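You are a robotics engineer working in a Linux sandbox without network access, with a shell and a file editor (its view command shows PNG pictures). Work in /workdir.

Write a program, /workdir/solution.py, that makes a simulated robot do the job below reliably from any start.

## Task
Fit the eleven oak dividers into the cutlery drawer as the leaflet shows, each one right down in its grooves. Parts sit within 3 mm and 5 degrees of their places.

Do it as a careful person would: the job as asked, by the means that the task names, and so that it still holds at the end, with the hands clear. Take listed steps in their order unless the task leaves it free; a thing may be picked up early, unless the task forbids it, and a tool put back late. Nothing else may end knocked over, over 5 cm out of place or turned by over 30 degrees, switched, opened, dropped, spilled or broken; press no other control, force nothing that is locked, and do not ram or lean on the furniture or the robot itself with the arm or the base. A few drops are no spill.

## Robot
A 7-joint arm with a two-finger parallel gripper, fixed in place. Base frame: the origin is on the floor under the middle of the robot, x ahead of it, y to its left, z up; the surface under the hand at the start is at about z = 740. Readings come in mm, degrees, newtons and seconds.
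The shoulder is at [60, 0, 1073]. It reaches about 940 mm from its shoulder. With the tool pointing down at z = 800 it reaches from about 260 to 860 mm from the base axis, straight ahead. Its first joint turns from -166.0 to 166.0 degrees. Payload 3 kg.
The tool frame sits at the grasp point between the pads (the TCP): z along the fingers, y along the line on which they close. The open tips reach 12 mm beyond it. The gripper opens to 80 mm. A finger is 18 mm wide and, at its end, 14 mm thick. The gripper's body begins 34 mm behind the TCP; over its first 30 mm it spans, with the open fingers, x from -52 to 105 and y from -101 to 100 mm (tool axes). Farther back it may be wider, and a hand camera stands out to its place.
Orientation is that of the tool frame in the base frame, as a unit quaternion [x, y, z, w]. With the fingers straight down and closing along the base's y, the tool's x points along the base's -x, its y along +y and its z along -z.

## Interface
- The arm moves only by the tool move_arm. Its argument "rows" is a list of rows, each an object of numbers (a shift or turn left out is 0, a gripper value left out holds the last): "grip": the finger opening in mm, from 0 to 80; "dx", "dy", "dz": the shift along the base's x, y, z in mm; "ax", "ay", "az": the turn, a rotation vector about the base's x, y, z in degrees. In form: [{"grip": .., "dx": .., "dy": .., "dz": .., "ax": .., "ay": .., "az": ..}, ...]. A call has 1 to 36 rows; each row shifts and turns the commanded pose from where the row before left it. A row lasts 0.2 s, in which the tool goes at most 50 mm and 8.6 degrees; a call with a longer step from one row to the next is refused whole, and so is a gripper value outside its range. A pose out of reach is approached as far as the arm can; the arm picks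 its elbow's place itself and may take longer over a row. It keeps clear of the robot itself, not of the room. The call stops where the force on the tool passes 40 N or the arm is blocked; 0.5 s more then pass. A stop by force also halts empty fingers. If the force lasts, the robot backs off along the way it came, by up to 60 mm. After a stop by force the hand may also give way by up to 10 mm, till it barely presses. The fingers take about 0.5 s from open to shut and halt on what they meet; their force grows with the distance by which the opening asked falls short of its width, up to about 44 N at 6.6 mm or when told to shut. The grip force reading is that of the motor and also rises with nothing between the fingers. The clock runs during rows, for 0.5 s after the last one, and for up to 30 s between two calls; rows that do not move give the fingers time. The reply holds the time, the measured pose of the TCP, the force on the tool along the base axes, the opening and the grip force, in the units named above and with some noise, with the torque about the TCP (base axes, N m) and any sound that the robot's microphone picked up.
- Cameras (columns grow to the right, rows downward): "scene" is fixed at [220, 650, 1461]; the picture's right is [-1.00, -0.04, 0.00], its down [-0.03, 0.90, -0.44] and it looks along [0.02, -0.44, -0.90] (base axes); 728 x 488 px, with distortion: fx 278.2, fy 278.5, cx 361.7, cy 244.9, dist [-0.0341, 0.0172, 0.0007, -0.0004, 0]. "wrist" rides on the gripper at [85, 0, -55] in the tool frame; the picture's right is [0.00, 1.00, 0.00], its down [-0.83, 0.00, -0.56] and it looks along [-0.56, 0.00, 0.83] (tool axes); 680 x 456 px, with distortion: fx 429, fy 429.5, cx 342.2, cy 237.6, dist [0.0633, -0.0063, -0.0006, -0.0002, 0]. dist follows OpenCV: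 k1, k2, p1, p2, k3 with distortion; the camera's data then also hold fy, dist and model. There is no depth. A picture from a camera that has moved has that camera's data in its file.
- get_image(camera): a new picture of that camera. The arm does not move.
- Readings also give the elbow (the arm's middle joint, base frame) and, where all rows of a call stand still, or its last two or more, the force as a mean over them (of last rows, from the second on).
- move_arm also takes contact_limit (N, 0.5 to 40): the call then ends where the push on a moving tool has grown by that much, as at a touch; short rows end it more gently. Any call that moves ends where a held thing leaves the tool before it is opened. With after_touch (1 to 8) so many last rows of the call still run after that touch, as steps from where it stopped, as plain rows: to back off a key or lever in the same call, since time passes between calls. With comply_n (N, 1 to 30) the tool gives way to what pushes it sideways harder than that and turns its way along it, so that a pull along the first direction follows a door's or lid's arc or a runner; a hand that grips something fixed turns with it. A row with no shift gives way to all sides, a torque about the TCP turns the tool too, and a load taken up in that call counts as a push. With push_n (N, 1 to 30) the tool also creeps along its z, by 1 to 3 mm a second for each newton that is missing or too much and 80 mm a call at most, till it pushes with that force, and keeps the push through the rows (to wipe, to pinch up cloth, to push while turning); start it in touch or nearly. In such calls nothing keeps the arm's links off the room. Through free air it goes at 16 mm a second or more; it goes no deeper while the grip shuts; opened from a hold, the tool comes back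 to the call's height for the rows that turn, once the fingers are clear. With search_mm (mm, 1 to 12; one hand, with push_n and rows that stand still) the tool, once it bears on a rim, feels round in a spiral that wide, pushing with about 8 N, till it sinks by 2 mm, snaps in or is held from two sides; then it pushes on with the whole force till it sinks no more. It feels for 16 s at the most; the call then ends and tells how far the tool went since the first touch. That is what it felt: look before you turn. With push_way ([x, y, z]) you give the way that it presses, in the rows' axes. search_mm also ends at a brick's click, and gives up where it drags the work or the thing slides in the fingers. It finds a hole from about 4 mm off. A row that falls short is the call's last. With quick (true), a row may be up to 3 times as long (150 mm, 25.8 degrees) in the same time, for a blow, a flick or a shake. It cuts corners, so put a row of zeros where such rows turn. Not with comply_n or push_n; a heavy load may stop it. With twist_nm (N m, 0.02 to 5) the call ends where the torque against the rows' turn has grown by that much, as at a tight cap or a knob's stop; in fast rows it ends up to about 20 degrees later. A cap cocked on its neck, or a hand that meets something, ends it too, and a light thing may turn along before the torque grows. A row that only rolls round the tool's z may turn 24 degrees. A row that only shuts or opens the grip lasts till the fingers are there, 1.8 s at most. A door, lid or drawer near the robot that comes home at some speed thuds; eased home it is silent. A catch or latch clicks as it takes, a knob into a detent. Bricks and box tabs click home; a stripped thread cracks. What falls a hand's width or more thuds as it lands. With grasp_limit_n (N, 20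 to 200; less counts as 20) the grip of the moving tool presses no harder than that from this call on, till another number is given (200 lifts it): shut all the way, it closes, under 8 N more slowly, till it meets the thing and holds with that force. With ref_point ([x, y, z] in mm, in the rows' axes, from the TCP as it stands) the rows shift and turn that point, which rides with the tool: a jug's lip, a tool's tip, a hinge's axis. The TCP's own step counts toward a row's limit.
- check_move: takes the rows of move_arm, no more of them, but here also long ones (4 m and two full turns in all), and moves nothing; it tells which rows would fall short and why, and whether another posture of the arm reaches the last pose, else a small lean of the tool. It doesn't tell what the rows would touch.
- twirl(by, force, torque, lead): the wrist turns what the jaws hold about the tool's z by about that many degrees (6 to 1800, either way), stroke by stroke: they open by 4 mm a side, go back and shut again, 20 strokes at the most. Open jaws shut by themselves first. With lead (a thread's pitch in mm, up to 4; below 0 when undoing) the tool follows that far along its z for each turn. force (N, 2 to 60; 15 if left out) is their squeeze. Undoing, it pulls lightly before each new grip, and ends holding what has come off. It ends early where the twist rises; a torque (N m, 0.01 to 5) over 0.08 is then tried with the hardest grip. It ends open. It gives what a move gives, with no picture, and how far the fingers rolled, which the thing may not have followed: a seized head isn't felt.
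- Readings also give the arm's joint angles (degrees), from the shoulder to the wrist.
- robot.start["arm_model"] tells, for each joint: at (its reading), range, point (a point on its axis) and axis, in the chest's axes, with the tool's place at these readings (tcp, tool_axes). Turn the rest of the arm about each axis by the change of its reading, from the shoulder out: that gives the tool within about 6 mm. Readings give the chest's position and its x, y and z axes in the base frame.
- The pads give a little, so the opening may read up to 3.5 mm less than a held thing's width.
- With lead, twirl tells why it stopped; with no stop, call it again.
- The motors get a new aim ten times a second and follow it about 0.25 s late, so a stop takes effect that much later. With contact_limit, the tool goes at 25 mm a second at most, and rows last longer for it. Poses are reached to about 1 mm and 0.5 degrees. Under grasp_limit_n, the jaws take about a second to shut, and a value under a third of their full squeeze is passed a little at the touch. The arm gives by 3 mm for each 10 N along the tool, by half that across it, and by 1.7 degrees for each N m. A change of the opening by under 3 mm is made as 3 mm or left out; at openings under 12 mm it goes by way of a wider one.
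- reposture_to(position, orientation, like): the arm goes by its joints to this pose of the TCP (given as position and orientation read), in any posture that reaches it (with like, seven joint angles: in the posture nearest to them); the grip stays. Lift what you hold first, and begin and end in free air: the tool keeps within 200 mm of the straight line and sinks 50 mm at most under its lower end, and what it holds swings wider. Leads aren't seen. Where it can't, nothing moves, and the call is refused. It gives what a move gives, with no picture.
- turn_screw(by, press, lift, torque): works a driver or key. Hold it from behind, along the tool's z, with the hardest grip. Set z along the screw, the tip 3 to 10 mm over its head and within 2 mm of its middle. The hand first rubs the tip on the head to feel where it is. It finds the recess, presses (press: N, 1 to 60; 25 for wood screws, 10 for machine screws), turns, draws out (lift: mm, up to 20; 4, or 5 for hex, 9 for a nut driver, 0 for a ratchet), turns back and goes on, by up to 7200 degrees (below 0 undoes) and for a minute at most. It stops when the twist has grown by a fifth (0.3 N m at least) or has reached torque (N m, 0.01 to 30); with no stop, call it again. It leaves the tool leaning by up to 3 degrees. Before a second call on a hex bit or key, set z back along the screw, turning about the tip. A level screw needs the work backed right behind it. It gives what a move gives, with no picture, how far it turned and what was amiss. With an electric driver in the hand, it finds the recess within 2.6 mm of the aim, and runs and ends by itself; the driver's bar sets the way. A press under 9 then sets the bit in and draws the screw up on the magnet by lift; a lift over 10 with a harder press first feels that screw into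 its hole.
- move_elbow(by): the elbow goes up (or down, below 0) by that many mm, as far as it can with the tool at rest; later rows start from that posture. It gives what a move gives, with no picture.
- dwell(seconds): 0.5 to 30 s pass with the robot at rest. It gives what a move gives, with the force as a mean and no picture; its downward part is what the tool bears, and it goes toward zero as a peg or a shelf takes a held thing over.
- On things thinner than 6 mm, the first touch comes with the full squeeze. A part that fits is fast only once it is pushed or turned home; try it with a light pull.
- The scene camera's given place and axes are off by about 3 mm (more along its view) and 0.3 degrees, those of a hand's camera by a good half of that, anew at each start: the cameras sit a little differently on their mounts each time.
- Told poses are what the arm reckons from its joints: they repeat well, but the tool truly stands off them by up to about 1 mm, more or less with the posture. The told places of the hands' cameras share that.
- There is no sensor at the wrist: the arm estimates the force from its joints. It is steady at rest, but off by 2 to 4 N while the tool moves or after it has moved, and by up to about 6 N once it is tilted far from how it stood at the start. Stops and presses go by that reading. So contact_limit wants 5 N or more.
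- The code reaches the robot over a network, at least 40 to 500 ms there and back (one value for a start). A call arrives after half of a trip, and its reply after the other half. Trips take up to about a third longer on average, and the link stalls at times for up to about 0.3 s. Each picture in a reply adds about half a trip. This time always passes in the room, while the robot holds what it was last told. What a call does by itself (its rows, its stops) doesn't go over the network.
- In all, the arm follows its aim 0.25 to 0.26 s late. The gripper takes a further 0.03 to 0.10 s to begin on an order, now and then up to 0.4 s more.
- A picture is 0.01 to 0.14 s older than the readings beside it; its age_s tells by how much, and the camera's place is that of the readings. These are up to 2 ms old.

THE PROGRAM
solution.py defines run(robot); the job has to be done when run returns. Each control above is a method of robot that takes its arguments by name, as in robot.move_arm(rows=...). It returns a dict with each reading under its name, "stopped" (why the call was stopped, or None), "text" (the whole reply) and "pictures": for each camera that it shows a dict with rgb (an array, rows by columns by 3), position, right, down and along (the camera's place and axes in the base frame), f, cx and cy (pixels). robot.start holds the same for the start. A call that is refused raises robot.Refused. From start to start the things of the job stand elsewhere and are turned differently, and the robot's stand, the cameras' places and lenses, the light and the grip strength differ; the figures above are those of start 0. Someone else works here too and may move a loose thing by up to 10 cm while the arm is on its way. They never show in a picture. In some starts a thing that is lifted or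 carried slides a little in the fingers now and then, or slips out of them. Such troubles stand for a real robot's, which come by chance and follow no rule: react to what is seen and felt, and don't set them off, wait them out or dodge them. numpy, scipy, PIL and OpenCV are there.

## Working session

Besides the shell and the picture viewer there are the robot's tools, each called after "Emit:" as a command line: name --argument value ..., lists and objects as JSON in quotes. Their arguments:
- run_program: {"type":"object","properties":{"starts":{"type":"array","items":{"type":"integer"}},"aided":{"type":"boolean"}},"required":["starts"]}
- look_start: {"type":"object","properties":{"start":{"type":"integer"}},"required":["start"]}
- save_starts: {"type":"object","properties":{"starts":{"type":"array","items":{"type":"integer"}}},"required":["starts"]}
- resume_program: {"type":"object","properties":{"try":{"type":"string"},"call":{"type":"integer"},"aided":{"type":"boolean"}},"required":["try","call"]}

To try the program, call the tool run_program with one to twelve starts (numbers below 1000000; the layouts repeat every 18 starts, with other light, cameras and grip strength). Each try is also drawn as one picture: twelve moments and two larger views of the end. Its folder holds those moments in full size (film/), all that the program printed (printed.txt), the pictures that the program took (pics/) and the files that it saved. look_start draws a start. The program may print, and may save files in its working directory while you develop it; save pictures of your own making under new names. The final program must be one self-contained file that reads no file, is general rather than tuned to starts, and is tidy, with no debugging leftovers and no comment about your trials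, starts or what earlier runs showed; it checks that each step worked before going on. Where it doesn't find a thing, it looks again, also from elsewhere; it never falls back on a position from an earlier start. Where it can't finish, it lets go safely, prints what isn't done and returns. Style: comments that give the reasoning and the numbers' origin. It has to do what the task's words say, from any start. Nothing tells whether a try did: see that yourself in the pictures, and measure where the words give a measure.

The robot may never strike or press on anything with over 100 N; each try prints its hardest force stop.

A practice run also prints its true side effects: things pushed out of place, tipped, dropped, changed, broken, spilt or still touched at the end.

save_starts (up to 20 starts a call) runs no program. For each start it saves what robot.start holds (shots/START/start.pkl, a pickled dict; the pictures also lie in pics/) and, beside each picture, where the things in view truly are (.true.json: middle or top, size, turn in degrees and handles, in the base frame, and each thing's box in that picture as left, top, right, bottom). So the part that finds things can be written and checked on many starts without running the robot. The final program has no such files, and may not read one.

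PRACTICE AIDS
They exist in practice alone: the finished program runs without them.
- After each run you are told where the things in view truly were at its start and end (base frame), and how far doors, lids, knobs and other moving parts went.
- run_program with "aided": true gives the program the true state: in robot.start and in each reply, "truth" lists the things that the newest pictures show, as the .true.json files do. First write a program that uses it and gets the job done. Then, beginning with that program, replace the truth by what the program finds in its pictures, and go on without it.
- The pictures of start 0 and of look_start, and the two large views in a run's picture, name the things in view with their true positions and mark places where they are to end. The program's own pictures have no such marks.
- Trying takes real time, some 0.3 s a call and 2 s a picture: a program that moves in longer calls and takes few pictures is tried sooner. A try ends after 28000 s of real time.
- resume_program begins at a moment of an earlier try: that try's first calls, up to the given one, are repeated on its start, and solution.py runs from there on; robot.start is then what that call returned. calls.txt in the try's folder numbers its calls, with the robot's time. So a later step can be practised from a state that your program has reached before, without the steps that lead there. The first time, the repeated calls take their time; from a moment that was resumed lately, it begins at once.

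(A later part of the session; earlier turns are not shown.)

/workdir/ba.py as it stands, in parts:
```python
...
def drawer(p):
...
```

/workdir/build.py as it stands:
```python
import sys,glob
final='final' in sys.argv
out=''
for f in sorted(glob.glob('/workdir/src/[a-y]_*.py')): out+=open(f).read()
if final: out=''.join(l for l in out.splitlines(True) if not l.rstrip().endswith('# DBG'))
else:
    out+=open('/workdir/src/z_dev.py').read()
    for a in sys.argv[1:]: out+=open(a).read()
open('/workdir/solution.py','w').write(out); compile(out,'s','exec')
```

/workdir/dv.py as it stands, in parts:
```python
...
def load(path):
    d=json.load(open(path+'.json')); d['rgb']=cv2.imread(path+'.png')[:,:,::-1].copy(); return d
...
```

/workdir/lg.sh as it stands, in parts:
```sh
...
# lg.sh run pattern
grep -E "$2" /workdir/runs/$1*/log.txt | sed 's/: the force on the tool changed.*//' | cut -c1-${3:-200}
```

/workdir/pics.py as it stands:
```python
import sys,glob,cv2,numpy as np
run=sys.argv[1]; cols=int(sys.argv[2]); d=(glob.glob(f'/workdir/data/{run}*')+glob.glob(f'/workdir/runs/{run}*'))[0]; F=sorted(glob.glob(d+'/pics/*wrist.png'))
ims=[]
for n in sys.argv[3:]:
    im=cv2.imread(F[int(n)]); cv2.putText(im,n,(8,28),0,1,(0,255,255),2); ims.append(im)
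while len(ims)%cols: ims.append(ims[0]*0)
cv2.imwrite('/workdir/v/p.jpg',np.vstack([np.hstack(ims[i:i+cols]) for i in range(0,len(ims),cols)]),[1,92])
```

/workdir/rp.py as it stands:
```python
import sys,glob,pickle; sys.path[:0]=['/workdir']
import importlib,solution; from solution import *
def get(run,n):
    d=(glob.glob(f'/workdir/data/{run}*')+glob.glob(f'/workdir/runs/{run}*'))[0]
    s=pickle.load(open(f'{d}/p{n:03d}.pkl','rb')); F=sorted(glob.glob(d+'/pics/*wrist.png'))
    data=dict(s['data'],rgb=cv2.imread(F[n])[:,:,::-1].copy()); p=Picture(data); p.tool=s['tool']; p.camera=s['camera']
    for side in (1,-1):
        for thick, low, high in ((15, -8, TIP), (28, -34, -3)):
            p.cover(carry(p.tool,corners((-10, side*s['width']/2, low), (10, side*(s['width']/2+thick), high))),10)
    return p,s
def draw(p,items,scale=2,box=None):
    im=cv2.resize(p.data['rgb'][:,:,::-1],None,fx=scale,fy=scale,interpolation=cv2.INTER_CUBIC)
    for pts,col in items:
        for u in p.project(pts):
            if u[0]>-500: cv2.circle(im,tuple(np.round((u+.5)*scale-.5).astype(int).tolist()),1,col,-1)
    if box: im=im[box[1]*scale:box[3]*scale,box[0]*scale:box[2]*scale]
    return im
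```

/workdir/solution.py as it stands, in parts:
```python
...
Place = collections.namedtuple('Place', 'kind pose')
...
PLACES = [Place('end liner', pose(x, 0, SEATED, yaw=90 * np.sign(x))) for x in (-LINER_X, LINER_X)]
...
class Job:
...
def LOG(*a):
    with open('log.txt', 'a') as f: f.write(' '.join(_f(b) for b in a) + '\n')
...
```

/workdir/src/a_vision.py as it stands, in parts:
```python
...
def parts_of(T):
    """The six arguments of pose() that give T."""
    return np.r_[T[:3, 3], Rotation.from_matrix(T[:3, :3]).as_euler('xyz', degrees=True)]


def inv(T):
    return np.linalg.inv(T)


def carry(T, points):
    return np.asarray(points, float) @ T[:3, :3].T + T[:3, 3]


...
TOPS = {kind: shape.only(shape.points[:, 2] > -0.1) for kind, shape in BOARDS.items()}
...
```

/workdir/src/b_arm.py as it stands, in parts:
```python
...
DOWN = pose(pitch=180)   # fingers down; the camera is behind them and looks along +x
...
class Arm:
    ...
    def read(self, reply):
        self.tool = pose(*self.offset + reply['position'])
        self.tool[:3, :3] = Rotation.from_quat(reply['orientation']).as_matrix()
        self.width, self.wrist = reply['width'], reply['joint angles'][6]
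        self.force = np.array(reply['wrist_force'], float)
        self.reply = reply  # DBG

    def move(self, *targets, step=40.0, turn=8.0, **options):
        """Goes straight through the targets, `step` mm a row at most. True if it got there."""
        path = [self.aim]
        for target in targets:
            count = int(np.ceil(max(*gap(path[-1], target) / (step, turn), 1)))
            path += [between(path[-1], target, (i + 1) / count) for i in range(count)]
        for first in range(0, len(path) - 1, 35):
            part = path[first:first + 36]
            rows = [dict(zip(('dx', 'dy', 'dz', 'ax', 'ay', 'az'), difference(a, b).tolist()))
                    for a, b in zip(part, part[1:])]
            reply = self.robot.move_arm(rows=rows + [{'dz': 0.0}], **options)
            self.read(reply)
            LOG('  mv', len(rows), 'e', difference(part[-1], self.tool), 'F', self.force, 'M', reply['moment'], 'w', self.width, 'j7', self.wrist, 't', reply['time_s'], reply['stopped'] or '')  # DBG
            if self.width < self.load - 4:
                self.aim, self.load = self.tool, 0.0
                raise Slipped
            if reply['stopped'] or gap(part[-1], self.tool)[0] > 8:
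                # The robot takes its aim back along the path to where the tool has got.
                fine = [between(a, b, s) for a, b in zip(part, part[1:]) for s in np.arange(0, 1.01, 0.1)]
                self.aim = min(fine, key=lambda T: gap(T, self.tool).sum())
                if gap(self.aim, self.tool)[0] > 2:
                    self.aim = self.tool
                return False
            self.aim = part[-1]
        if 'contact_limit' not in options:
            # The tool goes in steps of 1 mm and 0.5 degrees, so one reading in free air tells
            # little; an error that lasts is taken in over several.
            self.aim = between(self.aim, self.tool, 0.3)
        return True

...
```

Emit:
run_program --starts '[0,5,10,12]' --aided true

```text
start 0: the program ran to its end; ended at 102 s after 46 calls; force stops 0; side effects: none; picture: runs/015_start0/film.png
truly, at the start (base frame, mm): drawer carcass middle [451.0, 436.0, 792.0], turned -43.0 degrees; end liner middle [167.0, 725.0, 771.0], turned 46.0 degrees; end liner middle [238.0, 656.0, 771.0], turned 46.0 degrees; grooved divider middle [191.0, 702.0, 771.0], turned 46.0 degrees; three-slot divider middle [143.0, 748.0, 771.0], turned 46.0 degrees; three-slot divider middle [214.0, 679.0, 771.0], turned 46.0 degrees; two-slot divider middle [611.0, 137.0, 771.0], turned 63.0 degrees; two-slot divider middle [669.0, 106.0, 771.0], turned 63.0 degrees; two-slot divider middle [728.0, 76.0, 771.0], turned 63.0 degrees; plain divider middle [640.0, 121.0, 771.0], turned 63.0 degrees; plain divider middle [699.0, 91.0, 771.0], turned 63.0 degrees; plain divider middle [757.0, 61.0, 771.0], turned 63.0 degrees; slotted stand middle [684.0, 99.0, 749.0], turned -27.0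 degrees
truly, at the end (base frame, mm): drawer carcass middle [451.0, 436.0, 792.0], turned -43.0 degrees; end liner middle [149.0, 742.0, 771.0], turned 46.0 degrees; end liner middle [277.0, 687.0, 756.0], turned 48.0 degrees; grooved divider middle [171.0, 720.0, 771.0], turned 46.0 degrees; three-slot divider middle [125.0, 765.0, 771.0], turned 46.0 degrees; three-slot divider middle [193.0, 699.0, 771.0], turned 46.0 degrees; two-slot divider middle [611.0, 137.0, 771.0], turned 63.0 degrees; two-slot divider middle [669.0, 106.0, 771.0], turned 63.0 degrees; two-slot divider middle [728.0, 76.0, 771.0], turned 63.0 degrees; plain divider middle [640.0, 121.0, 771.0], turned 63.0 degrees; plain divider middle [699.0, 91.0, 771.0], turned 63.0 degrees; plain divider middle [757.0, 61.0, 771.0], turned 63.0 degrees; slotted stand middle [172.0, 719.0, 749.0], turned -44.0 degrees
Not done: the end liner lies where the hand cannot get at it. Still to be fitted: end liner, end liner, grooved divider, three-slot divider, three-slot divider, two-slot divider, two-slot divider, two-slot divider, plain divider, plain divider, plain divider.

start 5: the program ran to its end; ended at 131 s after 58 calls; force stops 0; side effects: none; picture: runs/015_start5/film.png
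truly, at the start (base frame, mm): drawer carcass middle [517.0, 443.0, 792.0], turned -46.0 degrees; end liner middle [189.0, 733.0, 771.0], turned 64.0 degrees; end liner middle [278.0, 690.0, 771.0], turned 64.0 degrees; grooved divider middle [219.0, 719.0, 771.0], turned 64.0 degrees; three-slot divider middle [159.0, 747.0, 771.0], turned 64.0 degrees; three-slot divider middle [248.0, 704.0, 771.0], turned 64.0 degrees; two-slot divider middle [695.0, 210.0, 771.0], turned 50.0 degrees; two-slot divider middle [745.0, 167.0, 771.0], turned 50.0 degrees; two-slot divider middle [795.0, 124.0, 771.0], turned 50.0 degrees; plain divider middle [720.0, 188.0, 771.0], turned 50.0 degrees; plain divider middle [770.0, 145.0, 771.0], turned 50.0 degrees; plain divider middle [821.0, 103.0, 771.0], turned 50.0 degrees
truly, at the end (base frame, mm): drawer carcass middle [517.0, 443.0, 792.0], turned -46.0 degrees; end liner middle [181.0, 737.0, 771.0], turned 64.0 degrees; end liner middle [341.0, 571.0, 870.0], turned -136.0 degrees; grooved divider middle [210.0, 724.0, 771.0], turned 64.0 degrees; three-slot divider middle [151.0, 752.0, 771.0], turned 64.0 degrees; three-slot divider middle [236.0, 710.0, 771.0], turned 64.0 degrees; plain divider middle [770.0, 145.0, 771.0], turned 50.0 degrees; plain divider middle [821.0, 103.0, 771.0], turned 50.0 degrees; slotted stand middle [210.0, 723.0, 749.0], turned -26.0 degrees; leaflet middle [732.0, 647.0, 873.0], turned -54.0 degrees
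Not done: the arm was stopped on its way. Still to be fitted: end liner, end liner, grooved divider, three-slot divider, three-slot divider, two-slot divider, two-slot divider, two-slot divider, plain divider, plain divider, plain divider.

start 10: the program ran to its end; ended at 1050 s after 545 calls; force stops 0; side effects: none; picture: runs/015_start10/film.png
truly, at the start (base frame, mm): drawer carcass middle [466.0, 474.0, 792.0], turned 142.0 degrees; end liner middle [231.0, 798.0, 771.0], turned 41.0 degrees; end liner middle [295.0, 723.0, 771.0], turned 41.0 degrees; grooved divider middle [252.0, 773.0, 771.0], turned 41.0 degrees; three-slot divider middle [210.0, 823.0, 771.0], turned 41.0 degrees; three-slot divider middle [274.0, 748.0, 771.0], turned 41.0 degrees; two-slot divider middle [632.0, 199.0, 771.0], turned 38.0 degrees; two-slot divider middle [672.0, 147.0, 771.0], turned 38.0 degrees; two-slot divider middle [713.0, 94.0, 771.0], turned 38.0 degrees; plain divider middle [652.0, 173.0, 771.0], turned 38.0 degrees; plain divider middle [692.0, 121.0, 771.0], turned 38.0 degrees; plain divider middle [733.0, 68.0, 771.0], turned 38.0 degrees
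truly, at the end (base frame, mm): drawer carcass middle [466.0, 473.0, 792.0], turned 142.0 degrees; end liner middle [292.0, 611.0, 777.0], turned -128.0 degrees; end liner middle [613.0, 359.0, 777.0], turned 52.0 degrees; grooved divider middle [426.0, 506.0, 777.0], turned 52.0 degrees; three-slot divider middle [337.0, 576.0, 777.0], turned 52.0 degrees; three-slot divider middle [381.0, 541.0, 777.0], turned 52.0 degrees; two-slot divider middle [359.0, 558.0, 777.0], turned 142.0 degrees; two-slot divider middle [720.0, 101.0, 771.0], turned 44.0 degrees; two-slot divider middle [766.0, 54.0, 771.0], turned 44.0 degrees; plain divider middle [700.0, 123.0, 771.0], turned 44.0 degrees; plain divider middle [744.0, 77.0, 771.0], turned 44.0 degrees; plain divider middle [789.0, 31.0, 771.0], turned 44.0 degrees; slotted stand middle [732.0, 89.0, 749.0], turned -46.0 degrees
Not done: a two-slot divider would not go into its grooves. Still to be fitted: two-slot divider, two-slot divider, plain divider, plain divider, plain divider.

start 12: the program ran to its end; ended at 718 s after 378 calls; force stops 0; side effects: cd short3 is still touched; picture: runs/015_start12/film.png
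truly, at the start (base frame, mm): drawer carcass middle [475.0, 416.0, 792.0], turned -47.0 degrees; end liner middle [184.0, 738.0, 771.0], turned 44.0 degrees; end liner middle [252.0, 667.0, 771.0], turned 44.0 degrees; grooved divider middle [206.0, 714.0, 771.0], turned 44.0 degrees; three-slot divider middle [161.0, 762.0, 771.0], turned 44.0 degrees; three-slot divider middle [229.0, 690.0, 771.0], turned 44.0 degrees; two-slot divider middle [646.0, 107.0, 771.0], turned 61.0 degrees; two-slot divider middle [704.0, 75.0, 771.0], turned 61.0 degrees; two-slot divider middle [762.0, 43.0, 771.0], turned 61.0 degrees; plain divider middle [675.0, 91.0, 771.0], turned 61.0 degrees; plain divider middle [733.0, 59.0, 771.0], turned 61.0 degrees; plain divider middle [791.0, 27.0, 771.0], turned 61.0 degrees; slotted stand middle [718.0, 67.0, 749.0], turned -29.0 degrees
truly, at the end (base frame, mm): drawer carcass middle [474.0, 417.0, 792.0], turned -47.0 degrees; end liner middle [626.0, 255.0, 777.0], turned 43.0 degrees; end liner middle [348.0, 553.0, 777.0], turned -137.0 degrees; grooved divider middle [509.0, 380.0, 777.0], turned 43.0 degrees; three-slot divider middle [586.0, 297.0, 777.0], turned 43.0 degrees; three-slot divider middle [548.0, 338.0, 777.0], turned 43.0 degrees; two-slot divider middle [567.0, 317.0, 777.0], turned 133.0 degrees; two-slot divider middle [527.0, 279.0, 777.0], turned 133.0 degrees; two-slot divider middle [501.0, 466.0, 951.0], turned 128.0 degrees; plain divider middle [675.0, 91.0, 771.0], turned 61.0 degrees; plain divider middle [733.0, 59.0, 771.0], turned 61.0 degrees; leaflet middle [738.0, 569.0, 873.0], turned -40.0 degrees
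Not done: the arm was stopped on its way. Still to be fitted: two-slot divider, plain divider, plain divider, plain divider.
```

```bash
cd /workdir; cp -r runs/015_* data/; cat > ev.sh <<'E'
#!/bin/bash
# recovery events of a run, with picture numbers
awk '/PIC/{n=$2} /==|DROP|SLIP|seek|plan|RETRY|grip 0|stopped|press|fell/{print n, $0}' /workdir/data/$1*/log.txt | grep -vE 'force on the tool changed|grip 0 0' | sed -E 's/\.([0-9])[0-9]([] ])/.\1\2/g; s/\) \(\[.*\) \(\[.*\)\)$/) ..../' | cut -c1-${2:-170}
E
chmod +x ev.sh; ./ev.sh 015_start0; ./ev.sh 015_start5 260; ./ev.sh 015_start10 | grep -v 'grip 0'
```

```text
10 == end liner
11   grip 0 11.6 43.9 F [0.4 1.4 1.1]
12   grip 0 11.6 43.5 F [-0.3 0.9 0.7]
12  DROP 0 end liner
12  SLIPPED [-334.9 28.3 124.9 0.1 0.0 125.0]
16  seek 4 (([-294.2 66.8 -63.8 115.9 0.1 91.0] 1285 0.7 -5.76) ....
10 == end liner
11   grip 0 11.6 25.0 F [0.1 -0.9 1.3]
12   grip 0 11.6 25.2 F [-0.3 -0.8 0.7]
12  DROP 0 end liner
12  SLIPPED [-266.1 3.1 125.2 -0.2 -0.0 -154.2]
16  seek 4 (([-288.8 9.0 1.4 179.3 -36.3 13.0] 1285 0.8 -4.94) ....
16  plan 12.0 True [44.6 0.0 -48.0 180.0 0.0 180.0] tilt 36.3 rest False
16   grip 0 11.6 25.2 F [-0.3 0.0 0.7]
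10 == end liner
11  DROP 0 end liner
11  SLIPPED [-124.8 21.7 125.3 0.3 -0.2 -90.2]
15  seek 4 (([-99.4 -0.5 21.4 -0.9 15.6 -94.6] 924 0.8 -4.77) ....
15  plan 12.0 True [-44.6 0.0 -2.0 0.0 -0.0 0.0] tilt 15.6 rest False
18  press 0 -0.2 True [-0.9 0.9 2.7]
18 == end liner
19  DROP 1 end liner
19  SLIPPED [286.1 -64.8 125.2 -0.0 0.0 5.9]
23  seek 4 (([315.0 -76.5 44.1 -1.3 3.5 -7.3] 1277 0.8 -4.83) ....
23  plan 12.0 True [-44.6 0.0 -2.0 0.0 -0.0 0.0] tilt 3.7 rest False
27  press 0 0.6 True [-1.4 0.0 2.3]
27 == grooved divider
30  DROP 2 grooved divider
30  SLIPPED [30.8 -4.7 128.8 2.1 -0.6 -90.0]
34  seek 4 (([32.3 -8.2 23.1 -0.1 -16.2 -89.1] 1370 0.8 -6.23) ....
34  plan 12.0 True [-44.6 0.0 -4.0 0.0 -0.0 0.0] tilt 16.2 rest False
38  press 0 0.0 True [-1.0 -0.2 -0.1]
38 == three-slot divider
41  DROP 3 three-slot divider
41  SLIPPED [78.8 -0.5 66.8 12.3 -1.4 -90.1]
45  seek 4 (([90.8 0.2 -6.0 -0.1 0.0 -90.0] 1067 0.7 -4.09) ....
45  press 28 0.5 True [-0.7 -1.1 1.4]
45 == three-slot divider
46  DROP 4 three-slot divider
46  SLIPPED [399.8 -117.2 89.9 -0.0 -0.0 -101.3]
50  seek 4 (([403.0 -108.8 -5.3 -5.4 -6.0 -104.4] 1230 0.8 -5.37) ....
50  plan 10.0 True [-47.1 0.0 -4.0 0.0 -5.0 0.0] tilt 12.3 rest False
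54  press 28 0.8 True [-1.3 0.1 0.8]
54 == two-slot divider
56  DROP 5 two-slot divider
56  SLIPPED [63.2 0.1 127.1 -0.0 0.4 0.1]
60  seek 4 (([47.5 1.8 -0.2 89.3 -0.0 -127.9] 896 0.8 -5.30) ....
60  plan 50.0 False [61.6 0.0 -25.0 90.0 0.0 180.0] tilt 0.6 rest ([-233.0 93.0 87.0 0.0 0.0 90.0] 90.00)
64  seek 4 (([-233.4 92.2 86.5 0.5 0.0 90.2] 856 0.8 -4.52) ....
64  plan 10.0 True [15.6 -0.0 -4.0 0.0 -0.0 180.0] tilt 0.5 rest False
68  press 0 0.3 True [-1.0 -0.2 1.3]
68 == two-slot divider
78  seek 4 (([-447.4 137.0 -11.6 -0.3 0.0 -97.7] 734 0.7 -5.40) ....
78  plan 10.0 True [-15.6 0.0 -4.0 0.0 -0.0 0.0] tilt 0.3 rest False
82  seek 4 (([-447.8 136.1 -11.7 -0.3 0.0 -97.5] 719 0.7 -5.73) ....
82  plan 10.0 True [-15.6 0.0 -4.0 0.0 -0.0 0.0] tilt 0.3 rest False
86  seek 4 (([-447.8 136.5 -11.9 -0.5 0.0 -97.6] 740 0.7 -5.82) ....
86  plan 10.0 True [-15.6 0.0 -4.0 0.0 -0.0 0.0] tilt 0.5 rest False
90  seek 4 (([-447.6 136.8 -11.7 -0.4 0.0 -97.6] 730 0.7 -5.76) ....
90  plan 10.0 True [-15.6 0.0 -4.0 0.0 -0.0 0.0] tilt 0.4 rest False
94  seek 4 (([-447.6 136.8 -11.6 -0.4 0.0 -97.6] 734 0.7 -5.78) ....
94  plan 10.0 True [-15.6 0.0 -4.0 0.0 -0.0 0.0] tilt 0.4 rest False
98  seek 4 (([-447.6 137.4 -11.6 -0.5 0.0 -97.7] 711 0.7 -5.82) ....
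98  plan 10.0 True [-15.6 0.0 -4.0 0.0 -0.0 0.0] tilt 0.5 rest False
102  seek 4 (([-447.8 136.5 -11.6 -0.6 -0.0 -97.6] 733 0.7 -5.79) ....
102  plan 10.0 True [-15.6 0.0 -4.0 0.0 -0.0 0.0] tilt 0.6 rest False
106  seek 4 (([-447.7 136.0 -11.6 -0.5 0.0 -97.5] 727 0.7 -5.57) ....
106  plan 10.0 True [-15.6 0.0 -4.0 0.0 -0.0 0.0] tilt 0.5 rest False
110  seek 4 (([-447.9 137.2 -11.6 -0.4 0.0 -97.7] 728 0.7 -5.75) ....
110  plan 10.0 True [-15.6 0.0 -4.0 0.0 -0.0 0.0] tilt 0.4 rest False
114  seek 4 (([-448.0 136.2 -11.4 -0.3 -0.0 -97.6] 726 0.7 -5.69) ....
114  plan 10.0 True [-15.6 0.0 -4.0 0.0 -0.0 0.0] tilt 0.3 rest False
118  seek 4 (([-447.9 136.3 -11.7 -0.5 0.0 -97.6] 744 0.7 -5.88) ....
118  plan 10.0 True [-15.6 0.0 -4.0 0.0 -0.0 0.0] tilt 0.5 rest False
122  seek 4 (([-448.0 136.6 -11.8 -0.3 0.0 -97.7] 732 0.7 -5.71) ....
122  plan 10.0 True [-15.6 0.0 -4.0 0.0 -0.0 0.0] tilt 0.3 rest False
126  seek 4 (([-447.7 136.3 -11.7 -0.5 0.0 -97.6] 726 0.7 -5.65) ....
126  plan 10.0 True [-15.6 0.0 -4.0 0.0 -0.0 0.0] tilt 0.5 rest False
130  seek 4 (([-447.9 135.9 -12.0 -0.3 0.0 -97.6] 735 0.7 -5.57) ....
130  plan 10.0 True [-15.6 0.0 -4.0 0.0 -0.0 0.0] tilt 0.4 rest False
```

```bash
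cd /workdir && awk '/PIC 68 /{f=1} /PIC 79 /{f=0} f' data/015_start10/log.txt | sed 's/: the force on the tool changed.*//' | sed -n '14,48p' | cut -c1-190; ./ev.sh 015_start12 | grep -v 'grip 0'
```

```text
  mv 24 e [-0.13 0.07 -0.36 0.07 -0.22 0.30] F [-0.50 -0.60 0.10] M (0.03 -0.08 -0.06) w 0.00 j7 -63.10 t 624.20 
  grip 20.00 20.20 0.10 F [-0.50 -0.60 0.10]
  PIC 69 dtool [-0.31 -0.06 0.07 0.04 -0.04 -0.01]
 follow stand of lengthwise boards [-1.48 -0.34 1.13 -0.59] err [0.23 0.08 0.23 0.07] sup 0.28 (0.28 632) (0.26 134)
  mv 4 e [-0.16 0.39 0.09 0.07 -0.22 0.30] F [-1.10 -0.20 0.30] M (0.02 -0.10 0.00) w 20.20 j7 -62.30 t 627.00 
  PIC 70 dtool [-0.15 -0.15 -0.16 0.02 -0.04 0.00]
 confirm stand of lengthwise boards [731.26 90.94 793.64 0.00 0.00 44.45] 0.76 (0.77 707) (0.73 131) 0.82
  mv 4 e [0.05 -0.01 -0.18 -0.11 -0.04 -0.04] F [-0.70 0.00 0.50] M (0.00 -0.08 -0.05) w 20.20 j7 -70.20 t 629.10 
  PIC 71 dtool [-0.52 -0.29 -0.08 0.11 0.02 -0.02]
 follow stand of lengthwise boards [-0.33 0.41 -0.98 -0.05] err [0.11 0.04 0.11 0.04] sup 0.73 (0.74 630) (0.68 134)
 board two-slot divider [-0.59 0.09 0.62 0.01] [0.43 0.07 0.62 0.08] (0.99 108) (1.00 6)
  mv 6 e [-0.49 0.37 0.06 -0.04 0.11 0.00] F [-0.10 0.60 0.20] M (-0.02 0.04 -0.09) w 20.20 j7 -68.20 t 631.30 
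  mv 7 e [0.01 0.17 16.86 -0.00 0.00 0.00] F [-0.90 -0.20 2.60] M (0.04 0.02 0.06) w 20.20 j7 -68.20 t 632.80 stopped in row 5
  mv 1 e [-0.10 -0.10 0.40 -0.11 -0.04 0.00] F [-0.80 0.50 0.20] M (-0.02 -0.10 -0.01) w 20.20 j7 -68.20 t 633.80 
  mv 4 e [-0.16 -0.29 -0.22 -0.07 -0.03 0.00] F [-0.60 0.00 -0.80] M (0.04 -0.07 -0.06) w 20.20 j7 -67.20 t 635.30 
  mv 7 e [0.12 0.13 -0.90 -0.11 -0.04 0.01] F [-1.10 -0.40 -0.50] M (0.18 -0.12 0.05) w 20.20 j7 -69.50 t 637.50 
  PIC 72 dtool [0.11 -0.04 0.05 0.12 0.01 -0.04]
 follow stand of lengthwise boards [0.11 -0.36 -0.96 -0.03] err [0.11 0.04 0.11 0.04] sup 0.72 (0.73 629) (0.69 134)
 board two-slot divider [-0.49 0.10 0.58 -0.03] [0.45 0.07 0.62 0.08] (0.97 108) (1.00 6)
  mv 6 e [0.14 -0.15 -0.31 -0.11 -0.04 0.07] F [-1.50 0.20 -0.50] M (0.09 -0.12 0.01) w 20.20 j7 -67.80 t 639.60 
  mv 6 e [0.04 0.55 17.09 -0.00 0.00 0.07] F [-0.20 0.70 1.20] M (-0.01 -0.12 -0.05) w 20.20 j7 -67.80 t 641.00 stopped in row 4
  mv 1 e [0.20 0.10 -0.20 -0.11 -0.04 -0.00] F [-0.70 0.90 1.00] M (-0.02 -0.13 -0.08) w 20.20 j7 -67.70 t 642.00 
  mv 4 e [0.35 0.55 0.06 -0.07 -0.03 -0.00] F [-1.00 0.10 -0.60] M (0.03 -0.17 0.00) w 20.20 j7 -66.60 t 643.60 
  mv 7 e [0.22 -0.24 -0.09 0.13 0.30 0.04] F [-1.30 0.50 0.20] M (-0.05 -0.17 0.00) w 20.20 j7 -69.30 t 645.70 
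  PIC 73 dtool [-0.09 -0.19 0.19 0.11 -0.06 -0.02]
 follow stand of lengthwise boards [0.05 -0.09 -0.49 0.00] err [0.11 0.04 0.11 0.03] sup 0.73 (0.73 628) (0.70 134)
 board two-slot divider [-0.52 0.08 0.61 -0.04] [0.43 0.07 0.62 0.08] (0.95 108) (1.00 6)
  mv 6 e [0.24 -0.32 -0.67 0.17 0.19 0.07] F [-0.60 0.60 0.00] M (-0.02 -0.04 0.01) w 20.20 j7 -67.20 t 647.80 
  mv 6 e [0.64 -1.02 16.23 0.17 0.19 0.07] F [-0.40 -0.10 1.40] M (0.19 -0.07 -0.05) w 20.20 j7 -67.80 t 649.30 stopped in row 4
  mv 1 e [-0.00 0.20 0.20 -0.00 0.00 -0.00] F [-0.80 0.30 -0.10] M (0.10 -0.12 -0.05) w 20.20 j7 -67.70 t 650.20 
  mv 4 e [-0.40 0.03 -0.16 -0.00 0.00 -0.00] F [-0.90 0.40 -0.40] M (-0.01 -0.17 -0.12) w 20.20 j7 -66.70 t 651.80 
  mv 7 e [0.47 0.03 -1.25 0.17 0.19 0.04] F [-0.40 0.50 0.80] M (0.06 0.02 -0.03) w 20.20 j7 -68.70 t 653.90 
  PIC 74 dtool [-0.34 0.37 0.31 0.10 0.01 -0.02]
 follow stand of lengthwise boards [0.22 0.46 -0.76 0.01] err [0.11 0.04 0.11 0.03] sup 0.73 (0.73 628) (0.70 134)
 board two-slot divider [-0.52 0.10 0.72 -0.02] [0.43 0.07 0.62 0.08] (0.97 108) (1.00 6)
10 == end liner
11  DROP 0 end liner
11  SLIPPED [-141.7 24.8 125.2 -0.1 0.1 -91.4]
15  seek 4 (([-149.1 7.6 23.6 -1.5 16.5 -96.1] 1138 0.8 -6.33) ....
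15  plan 12.0 True [-44.6 0.0 -2.0 0.0 -0.0 0.0] tilt 16.5 rest False
18  press 0 -0.1 True [-0.2 -3.0 0.0]
18 == end liner
19  DROP 1 end liner
19  SLIPPED [112.9 -24.6 126.5 0.3 0.0 90.2]
23  seek 4 (([79.0 -4.2 22.9 -1.1 15.9 86.0] 992 0.8 -5.73) ....
23  plan 12.0 True [-44.6 0.0 -2.0 0.0 -0.0 0.0] tilt 16.0 rest False
27  press 0 -0.2 True [-0.4 -1.5 0.8]
27 == grooved divider
32  press 0 0.1 True [0.2 -1.2 0.7]
32 == three-slot divider
33  DROP 3 three-slot divider
33  SLIPPED [90.2 -25.2 126.6 0.0 0.1 89.9]
37  seek 4 (([140.0 -23.3 -19.0 90.1 16.6 91.0] 1220 0.8 -6.01) ....
37  plan 50.0 False [-60.4 0.0 -25.0 -90.0 0.0 0.0] tilt 16.6 rest ([-233.0 -93.0 87.0 0.0 0.0 90.0] 90.00)
41  seek 4 (([-233.2 -92.0 87.2 0.1 -0.0 89.6] 1148 0.8 -5.19) ....
41  plan 10.0 True [-44.6 0.0 -4.0 0.0 -0.0 0.0] tilt 0.1 rest False
45  press 28 0.2 True [0.0 -2.5 -0.6]
45 == three-slot divider
48  DROP 4 three-slot divider
48  SLIPPED [134.7 0.2 66.8 -12.5 -1.4 90.1]
52  seek 4 (([138.3 -1.4 46.8 -12.2 -1.2 89.3] 1075 0.8 -3.87) ....
52  plan 10.0 True [-44.6 0.0 -4.0 0.0 -0.0 0.0] tilt 12.3 rest False
56  press 28 0.2 True [-3.7 -3.9 8.9]
56 == two-slot divider
57  DROP 5 two-slot divider
57  SLIPPED [326.2 -85.1 127.0 0.0 0.1 108.3]
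61  seek 4 (([325.2 -83.8 -11.9 -0.4 -0.0 107.6] 827 0.8 -4.70) ....
61  plan 10.0 True [-15.6 0.0 -4.0 0.0 -0.0 0.0] tilt 0.4 rest False
65  press 0 0.2 True [0.1 -2.3 0.5]
65 == two-slot divider
66  DROP 6 two-slot divider
66  SLIPPED [389.1 -63.6 127.0 0.1 0.0 108.0]
70  seek 4 (([388.9 -64.6 -12.2 0.7 -0.0 -72.1] 783 0.7 -4.95) ....
70  plan 10.0 True [15.6 -0.0 -4.0 0.0 -0.0 180.0] tilt 0.7 rest False
74  press 0 0.6 True [-0.5 -1.6 0.8]
74 == two-slot divider
76  DROP 7 two-slot divider
```

```bash
cd /workdir && cat > t.py <<'E'
from rp import *
p,s=get('015_start10',71); T,B=s['things'][2]
for n in (56,71,130):
  for t in pickle.load(open(f'data/015_start10/t{n:03d}.pkl','rb')):
    if t['centre'][0]>600 and t['centre'][1]<250: print(n,t['name'],carry(inv(T),t['centre']).round(1),{k:v for k,v in t.items() if k in('yaw','tilt')})
a=draw(p,[(carry(T@P,TOPS[k].points),(0,255,255)) for k,P in B],2,(100,0,600,380))
cv2.imwrite('v/p.jpg',a)
E
python t.py; tail -4 data/015_start12/log.txt | cut -c1-250;  tail -12 data/015_start5/log.txt | cut -c1-250
```

```text
56 two-slot divider [ -0.5 108.4 -22.6] {'yaw': 38.0, 'tilt': 0}
56 two-slot divider [ -7.6  42.6 -22.6] {'yaw': 38.0, 'tilt': 0}
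56 two-slot divider [-15.5 -22.5 -22.6] {'yaw': 38.0, 'tilt': 0}
56 plain divider [ -3.7  75.1 -22.6] {'yaw': 38.0, 'tilt': 0}
56 plain divider [-11.5   8.6 -22.6] {'yaw': 38.0, 'tilt': 0}
56 plain divider [-18.7 -55.8 -22.6] {'yaw': 38.0, 'tilt': 0}
56 slotted stand [ -9.6  26.3 -44.6] {'yaw': -52.0, 'tilt': 0}
71 two-slot divider [ -1.   15.1 -22.6] {'yaw': 44.0, 'tilt': 0}
71 two-slot divider [ -1.1 -50.7 -22.6] {'yaw': 44.0, 'tilt': 0}
71 plain divider [ -1.3  44.8 -22.6] {'yaw': 44.0, 'tilt': 12}
71 plain divider [ -1.4 -18.2 -22.6] {'yaw': 44.0, 'tilt': 0}
71 plain divider [ -0.8 -83.2 -22.6] {'yaw': 44.0, 'tilt': 0}
71 slotted stand [ -1.5  -1.2 -44.6] {'yaw': -46.0, 'tilt': 0}
130 two-slot divider [ -1.   15.1 -22.6] {'yaw': 44.0, 'tilt': 0}
130 two-slot divider [ -1.1 -50.7 -22.6] {'yaw': 44.0, 'tilt': 0}
130 plain divider [ -0.6  44.1 -22.6] {'yaw': 44.0, 'tilt': 12}
130 plain divider [ -0.7 -18.9 -22.6] {'yaw': 44.0, 'tilt': 0}
130 plain divider [ -0.8 -83.2 -22.6] {'yaw': 44.0, 'tilt': 0}
130 slotted stand [ -0.8  -1.9 -44.6] {'yaw': -46.0, 'tilt': 0}
  mv 11 e [26.00 -27.63 -0.24 0.08 -0.07 0.15] F [-0.30 -1.10 -1.20] M (0.14 -0.30 0.25) w 9.40 j7 -50.40 t 714.70 
 DROP 7 two-slot divider
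  mv 20 e [222.34 -85.28 -17.30 -0.07 -0.28 85.48] F [0.50 -1.70 -0.40] M (0.41 -0.20 -0.01) w 9.40 j7 -44.10 t 717.00 
  mv 2 e [-0.09 -0.73 0.16 0.12 -0.22 -0.80] F [-0.80 -1.90 -1.60] M (0.27 -0.24 0.03) w 9.40 j7 -45.20 t 718.20 
  grip 21.00 20.10 0.00 F [0.00 -0.40 1.30]
  mv 3 e [-0.09 -0.56 -0.04 -0.01 -0.07 -0.05] F [0.30 2.00 0.50] M (-0.29 -0.26 0.03) w 20.10 j7 -51.80 t 107.50 
  mv 6 e [0.28 0.12 -0.02 -0.01 -0.07 -0.05] F [-0.20 -0.10 0.80] M (-0.23 -0.19 0.41) w 20.10 j7 -51.30 t 109.50 
  grip 0 11.60 25.20 F [-0.30 0.00 0.70]
  mv 5 e [-0.32 0.22 -0.42 -0.01 -0.07 -0.05] F [-0.30 -0.40 0.20] M (0.00 -0.16 0.21) w 11.60 j7 -52.40 t 112.50 
  mv 35 e [-84.27 18.50 -0.72 41.01 -81.89 69.45] F [0.20 1.40 -1.60] M (-0.14 -0.14 0.20) w 11.60 j7 -76.70 t 116.20 
  mv 26 e [-0.23 -1.03 -0.03 -0.11 -0.04 0.23] F [-1.20 0.30 0.20] M (-0.09 -0.29 0.25) w 11.60 j7 -146.90 t 122.40 
  mv 6 e [-0.73 -0.43 -0.63 -0.11 -0.04 0.23] F [-0.90 0.30 0.40] M (-0.12 -0.41 0.40) w 11.60 j7 -145.20 t 124.40 
  mv 7 e [-0.23 -0.43 0.87 -0.17 -0.19 0.23] F [-0.80 0.40 3.10] M (-0.16 -0.43 0.49) w 11.60 j7 -145.00 t 126.60 
  grip 20.00 19.70 0.10 F [-0.70 1.40 1.80]
  mv 8 e [-0.63 -1.03 0.17 -0.17 -0.19 -0.28] F [-1.00 0.70 -0.10] M (-0.08 -0.36 0.09) w 19.70 j7 -145.80 t 130.20 
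  mv 2 e [-0.64 -0.42 -0.62 -0.12 -0.13 -0.20] F [-0.30 -0.30 -1.80] M (-0.06 -0.23 0.04) w 19.70 j7 -146.80 t 131.40 
```

View /workdir/v/p.jpg

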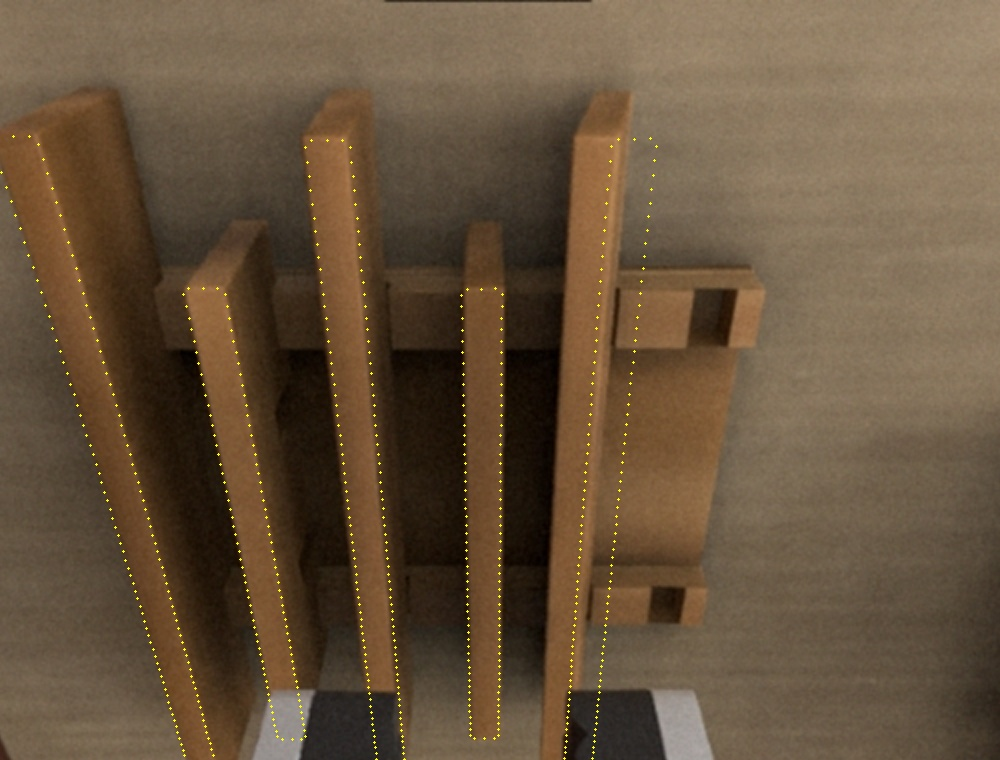

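```bash
cd /workdir && tail -16 data/015_start12/log.txt | head -13 | cut -c1-200; tail -5 data/015_start12/calls.txt | cut -c1-600; cat > t.py <<'E'
from rp import *
p,s=get('015_start12',76); print(parts_of(s['aim']@DOWN), parts_of(inv(s['held'])@DOWN), parts_of(s['things'][0][0]))
p,s=get('015_start5',16); print(parts_of(s['aim']@DOWN), parts_of(s['things'][0][0]))
E
python t.py; python pics.py 015_start5 2 14 16; cp v/p.jpg v/a.jpg;  python pics.py 015_start0 2 14 16; python -c "
import cv2,numpy as np; cv2.imwrite('v/p.jpg',np.vstack([cv2.imread('v/a.jpg'),cv2.imread('v/p.jpg')]))"
```

```text
  grip 20.00 20.00 0.00 F [-0.30 -1.20 -0.10]
  PIC 75 dtool [0.02 0.13 0.28 0.11 -0.06 -0.12]
 follow stand of lengthwise boards [0.60 0.51 -0.29 -0.02] err [0.09 0.04 0.10 0.03] sup 0.93 (0.93 582) (0.93 135)
 board two-slot divider [-0.20 -0.03 0.03 0.05] [0.43 0.07 0.61 0.08] (1.00 108) (1.00 6)
  mv 6 e [0.15 0.63 -0.59 0.20 0.12 0.11] F [-0.20 -1.40 -0.10] M (0.21 -0.09 0.21) w 20.00 j7 -32.80 t 702.90 
  mv 6 e [-0.65 0.63 0.11 0.20 0.12 0.11] F [0.10 -3.10 0.30] M (0.48 0.04 0.25) w 20.00 j7 -32.30 t 704.80 
  grip 0 9.40 38.70 F [-0.60 -2.80 1.00]
 prior [-15.68 0.81 -4.09 -0.16 -0.04 -0.05]
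  mv 5 e [-0.35 0.23 -0.39 -0.14 -0.21 0.11] F [0.40 -2.00 -0.70] M (0.28 0.09 0.10) w 9.40 j7 -32.20 t 707.70 
  mv 19 e [-0.06 0.18 -0.16 0.07 -0.07 -0.04] F [0.30 -2.20 -0.70] M (0.44 -0.12 0.13) w 9.40 j7 -77.00 t 712.30 
  PIC 76 dtool [-0.25 0.27 0.11 0.11 -0.04 -0.10]
 follow drawer [-0.60 -0.19 -0.34 0.07] err [0.06 0.07 0.06 0.03] sup 0.84 (0.83 451) (0.84 412)
  mv 11 e [26.00 -27.63 -0.24 0.08 -0.07 0.15] F [-0.30 -1.10 -1.20] M (0.14 -0.30 0.25) w 9.40 j7 -50.40 t 714.70 
374 712.4 s get_image
375 714.7 s move_arm
376 716.1 s move_arm
377 717.0 s move_arm
378 718.2 s move_arm
[655.22 303.67 929.95  -0.03  -0.04 132.74] [-15.68   0.    -4.09   0.    -0.04   0.  ] [485.78 404.42 806.42   0.     0.   -47.25]
[292.41 503.56 976.35   0.01 -11.01  65.21] [528.64 428.86 806.63   0.     0.   -46.57]
```

View /workdir/v/p.jpg

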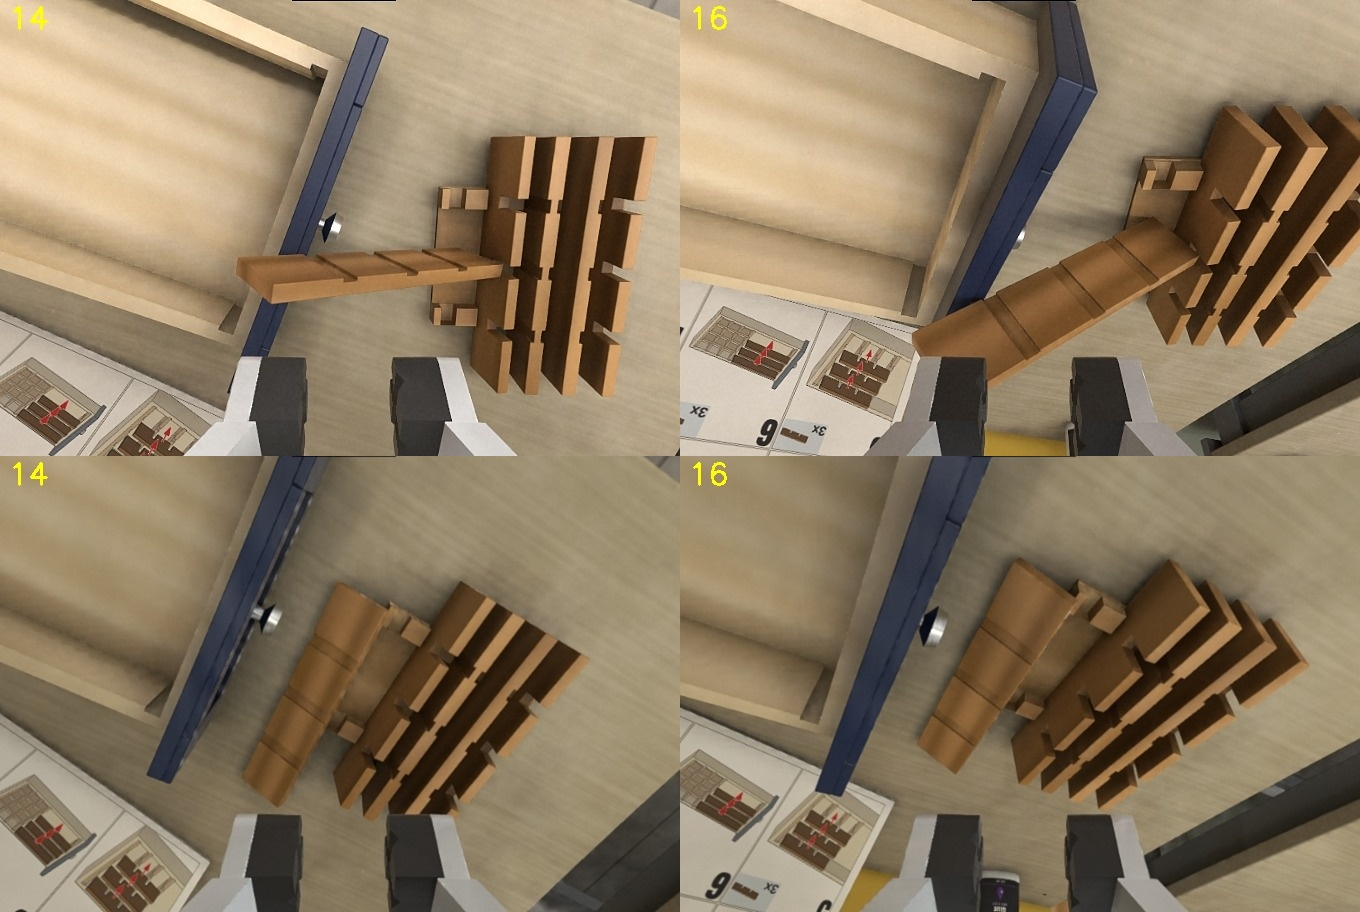

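```bash
cd /workdir && cat > mkresume.py <<'E'
"""python mkresume.py RUN PIC 'code' [extra.py...]: solution.py that resumes with the state saved at that picture; prints the call number."""
import sys,glob,pickle,base64,subprocess
run,n,code=sys.argv[1],int(sys.argv[2]),sys.argv[3]
d=(glob.glob(f'/workdir/data/{run}*')+glob.glob(f'/workdir/runs/{run}*'))[0]
s=pickle.load(open(f'{d}/p{n:03d}.pkl','rb')); start=int(d.split('start')[1])%18
st=pickle.load(open(f'/workdir/shots/{start}/start.pkl','rb')); s['extra']={k:st[k] for k in ('chest position','arm_model')}
calls=[l.split()[0] for l in open(d+'/calls.txt') if 'get_image' in l]
open('/workdir/v/res.py','w').write(f'''

def run(robot):
    import base64
    s=_pk.loads(base64.b64decode({base64.b64encode(pickle.dumps(s))!r}))
    for k,v in s['extra'].items(): robot.start.setdefault(k,v)
    job=Job(robot); arm=job.arm; arm.aim=s['aim']; arm.correction=s['correction']; arm.load=arm.width*bool(s['kind'])
    for k in ('kind','held','loose','oak','table'): setattr(job,k,s[k])
    for t,(T,B) in zip([job.drawer]+job.stands,s['things']): t.pose=T; t.boards=[Place(*b) for b in B]
    job.drawer.boards=PLACES[:len(job.drawer.boards)]; place=(PLACES+[None])[len(job.drawer.boards)]
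    try:
'''+''.join('        '+l+'\n' for l in code.split('\n'))+'''    except Trouble as t: print('TROUBLE',t)
''')
subprocess.run(['python','/workdir/build.py','/workdir/v/res.py']+sys.argv[4:]); print(d.split('/')[-1],'call',calls[n-1])
E
python - <<'E'
s=open('/workdir/src/b_arm.py').read()
s=s.replace("""                # The robot takes its aim back""","""                if not reply['stopped']: LOG('  SHORT', reply['text'].replace('\\n', ' | '))  # DBG
                # The robot takes its aim back""")
open('/workdir/src/b_arm.py','w').write(s)
E
python mkresume.py 015_start5 16 'job.seek=lambda k: job.drawer.pose@pose(-288.8,9.0,1.4,179.3,-36.3,13.0)
job.retrieve(place); job.hover(place)'
```

```text
015_start5 call 45
```

Emit:
resume_program --try "015_start5" --call 45

```text
start 5: the program ran to its end; ended at 113 s after 7 calls; force stops 0; side effects: cd liner2 is still touched; picture: runs/016_start5/film.png
truly, at the start (base frame, mm): drawer carcass middle [517.0, 443.0, 792.0], turned -46.0 degrees; end liner middle [189.0, 733.0, 771.0], turned 64.0 degrees; end liner middle [278.0, 690.0, 771.0], turned 64.0 degrees; grooved divider middle [219.0, 719.0, 771.0], turned 64.0 degrees; three-slot divider middle [159.0, 747.0, 771.0], turned 64.0 degrees; three-slot divider middle [248.0, 704.0, 771.0], turned 64.0 degrees; two-slot divider middle [695.0, 210.0, 771.0], turned 50.0 degrees; two-slot divider middle [745.0, 167.0, 771.0], turned 50.0 degrees; two-slot divider middle [795.0, 124.0, 771.0], turned 50.0 degrees; plain divider middle [720.0, 188.0, 771.0], turned 50.0 degrees; plain divider middle [770.0, 145.0, 771.0], turned 50.0 degrees; plain divider middle [821.0, 103.0, 771.0], turned 50.0 degrees
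truly, at the end (base frame, mm): drawer carcass middle [517.0, 443.0, 792.0], turned -46.0 degrees; end liner middle [181.0, 737.0, 771.0], turned 64.0 degrees; end liner middle [329.0, 650.0, 1078.0], turned 145.0 degrees; grooved divider middle [210.0, 724.0, 771.0], turned 64.0 degrees; three-slot divider middle [151.0, 752.0, 771.0], turned 64.0 degrees; three-slot divider middle [236.0, 710.0, 771.0], turned 64.0 degrees; two-slot divider middle [795.0, 124.0, 771.0], turned 50.0 degrees; plain divider middle [821.0, 103.0, 771.0], turned 50.0 degrees; slotted stand middle [210.0, 723.0, 749.0], turned -26.0 degrees
TROUBLE the arm was stopped on its way
```

```bash
cd /workdir && tail -3 runs/016_start5/log.txt | cut -c1-1200; python mkresume.py 015_start12 76 'job.hover(place)'
```

```text
  mv 5 e [0.02 -0.10 -0.00 0.03 -0.18 -0.06] F [0.40 0.60 -0.20] M (-0.16 -0.21 0.05) w 11.60 j7 -52.30 t 109.80 
  mv 35 e [-84.23 19.09 0.71 41.26 -82.63 69.00] F [-0.70 -1.00 -0.50] M (0.17 -0.08 0.35) w 11.60 j7 -74.60 t 113.40 
  SHORT time_s: 113.4 | position: [349.0, 639.8, 1121.4] | orientation: [0.898, -0.307, 0.274, 0.157] | wrist_force: [-0.7, -1.0, -0.5] | moment: [0.17, -0.08, 0.35] | width: 11.6 | grasp_force: 25.5 | joint angles: [72.2, 56.9, 13.6, 25.8, -44.4, 117.7, -74.6] | elbow: [136.1, 300.0, 1178.0] | out of reach, approached as far as the arm can: row 14 (row 14: the arm is stretched; short by 2.0 mm and 3.0 degrees) | joints allow a turn about the tool's z of: [200.0, -130.0] | chest position: [0.0, -0.2, 1073.0] | chest axes: [[1.0, 0.0, 0.0], [0.0, 1.0, 0.0], [0.0, 0.0, 1.0]]
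015_start12 call 374
```

Emit:
resume_program --try "015_start12" --call 374

```text
start 12: the program ran to its end; ended at 716 s after 3 calls; force stops 0; side effects: cd short3 is still touched; picture: runs/017_start12/film.png
truly, at the start (base frame, mm): drawer carcass middle [475.0, 416.0, 792.0], turned -47.0 degrees; end liner middle [184.0, 738.0, 771.0], turned 44.0 degrees; end liner middle [252.0, 667.0, 771.0], turned 44.0 degrees; grooved divider middle [206.0, 714.0, 771.0], turned 44.0 degrees; three-slot divider middle [161.0, 762.0, 771.0], turned 44.0 degrees; three-slot divider middle [229.0, 690.0, 771.0], turned 44.0 degrees; two-slot divider middle [646.0, 107.0, 771.0], turned 61.0 degrees; two-slot divider middle [704.0, 75.0, 771.0], turned 61.0 degrees; two-slot divider middle [762.0, 43.0, 771.0], turned 61.0 degrees; plain divider middle [675.0, 91.0, 771.0], turned 61.0 degrees; plain divider middle [733.0, 59.0, 771.0], turned 61.0 degrees; plain divider middle [791.0, 27.0, 771.0], turned 61.0 degrees; slotted stand middle [718.0, 67.0, 749.0], turned -29.0 degrees
truly, at the end (base frame, mm): drawer carcass middle [474.0, 417.0, 792.0], turned -47.0 degrees; end liner middle [626.0, 255.0, 777.0], turned 43.0 degrees; end liner middle [348.0, 553.0, 777.0], turned -137.0 degrees; grooved divider middle [509.0, 380.0, 777.0], turned 43.0 degrees; three-slot divider middle [586.0, 297.0, 777.0], turned 43.0 degrees; three-slot divider middle [548.0, 338.0, 777.0], turned 43.0 degrees; two-slot divider middle [567.0, 317.0, 777.0], turned 133.0 degrees; two-slot divider middle [527.0, 279.0, 777.0], turned 133.0 degrees; two-slot divider middle [509.0, 463.0, 911.0], turned 133.0 degrees; plain divider middle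 [675.0, 91.0, 771.0], turned 61.0 degrees; leaflet middle [738.0, 569.0, 873.0], turned -40.0 degrees; slotted stand middle [206.0, 714.0, 749.0], turned -46.0 degrees
TROUBLE the arm was stopped on its way
```

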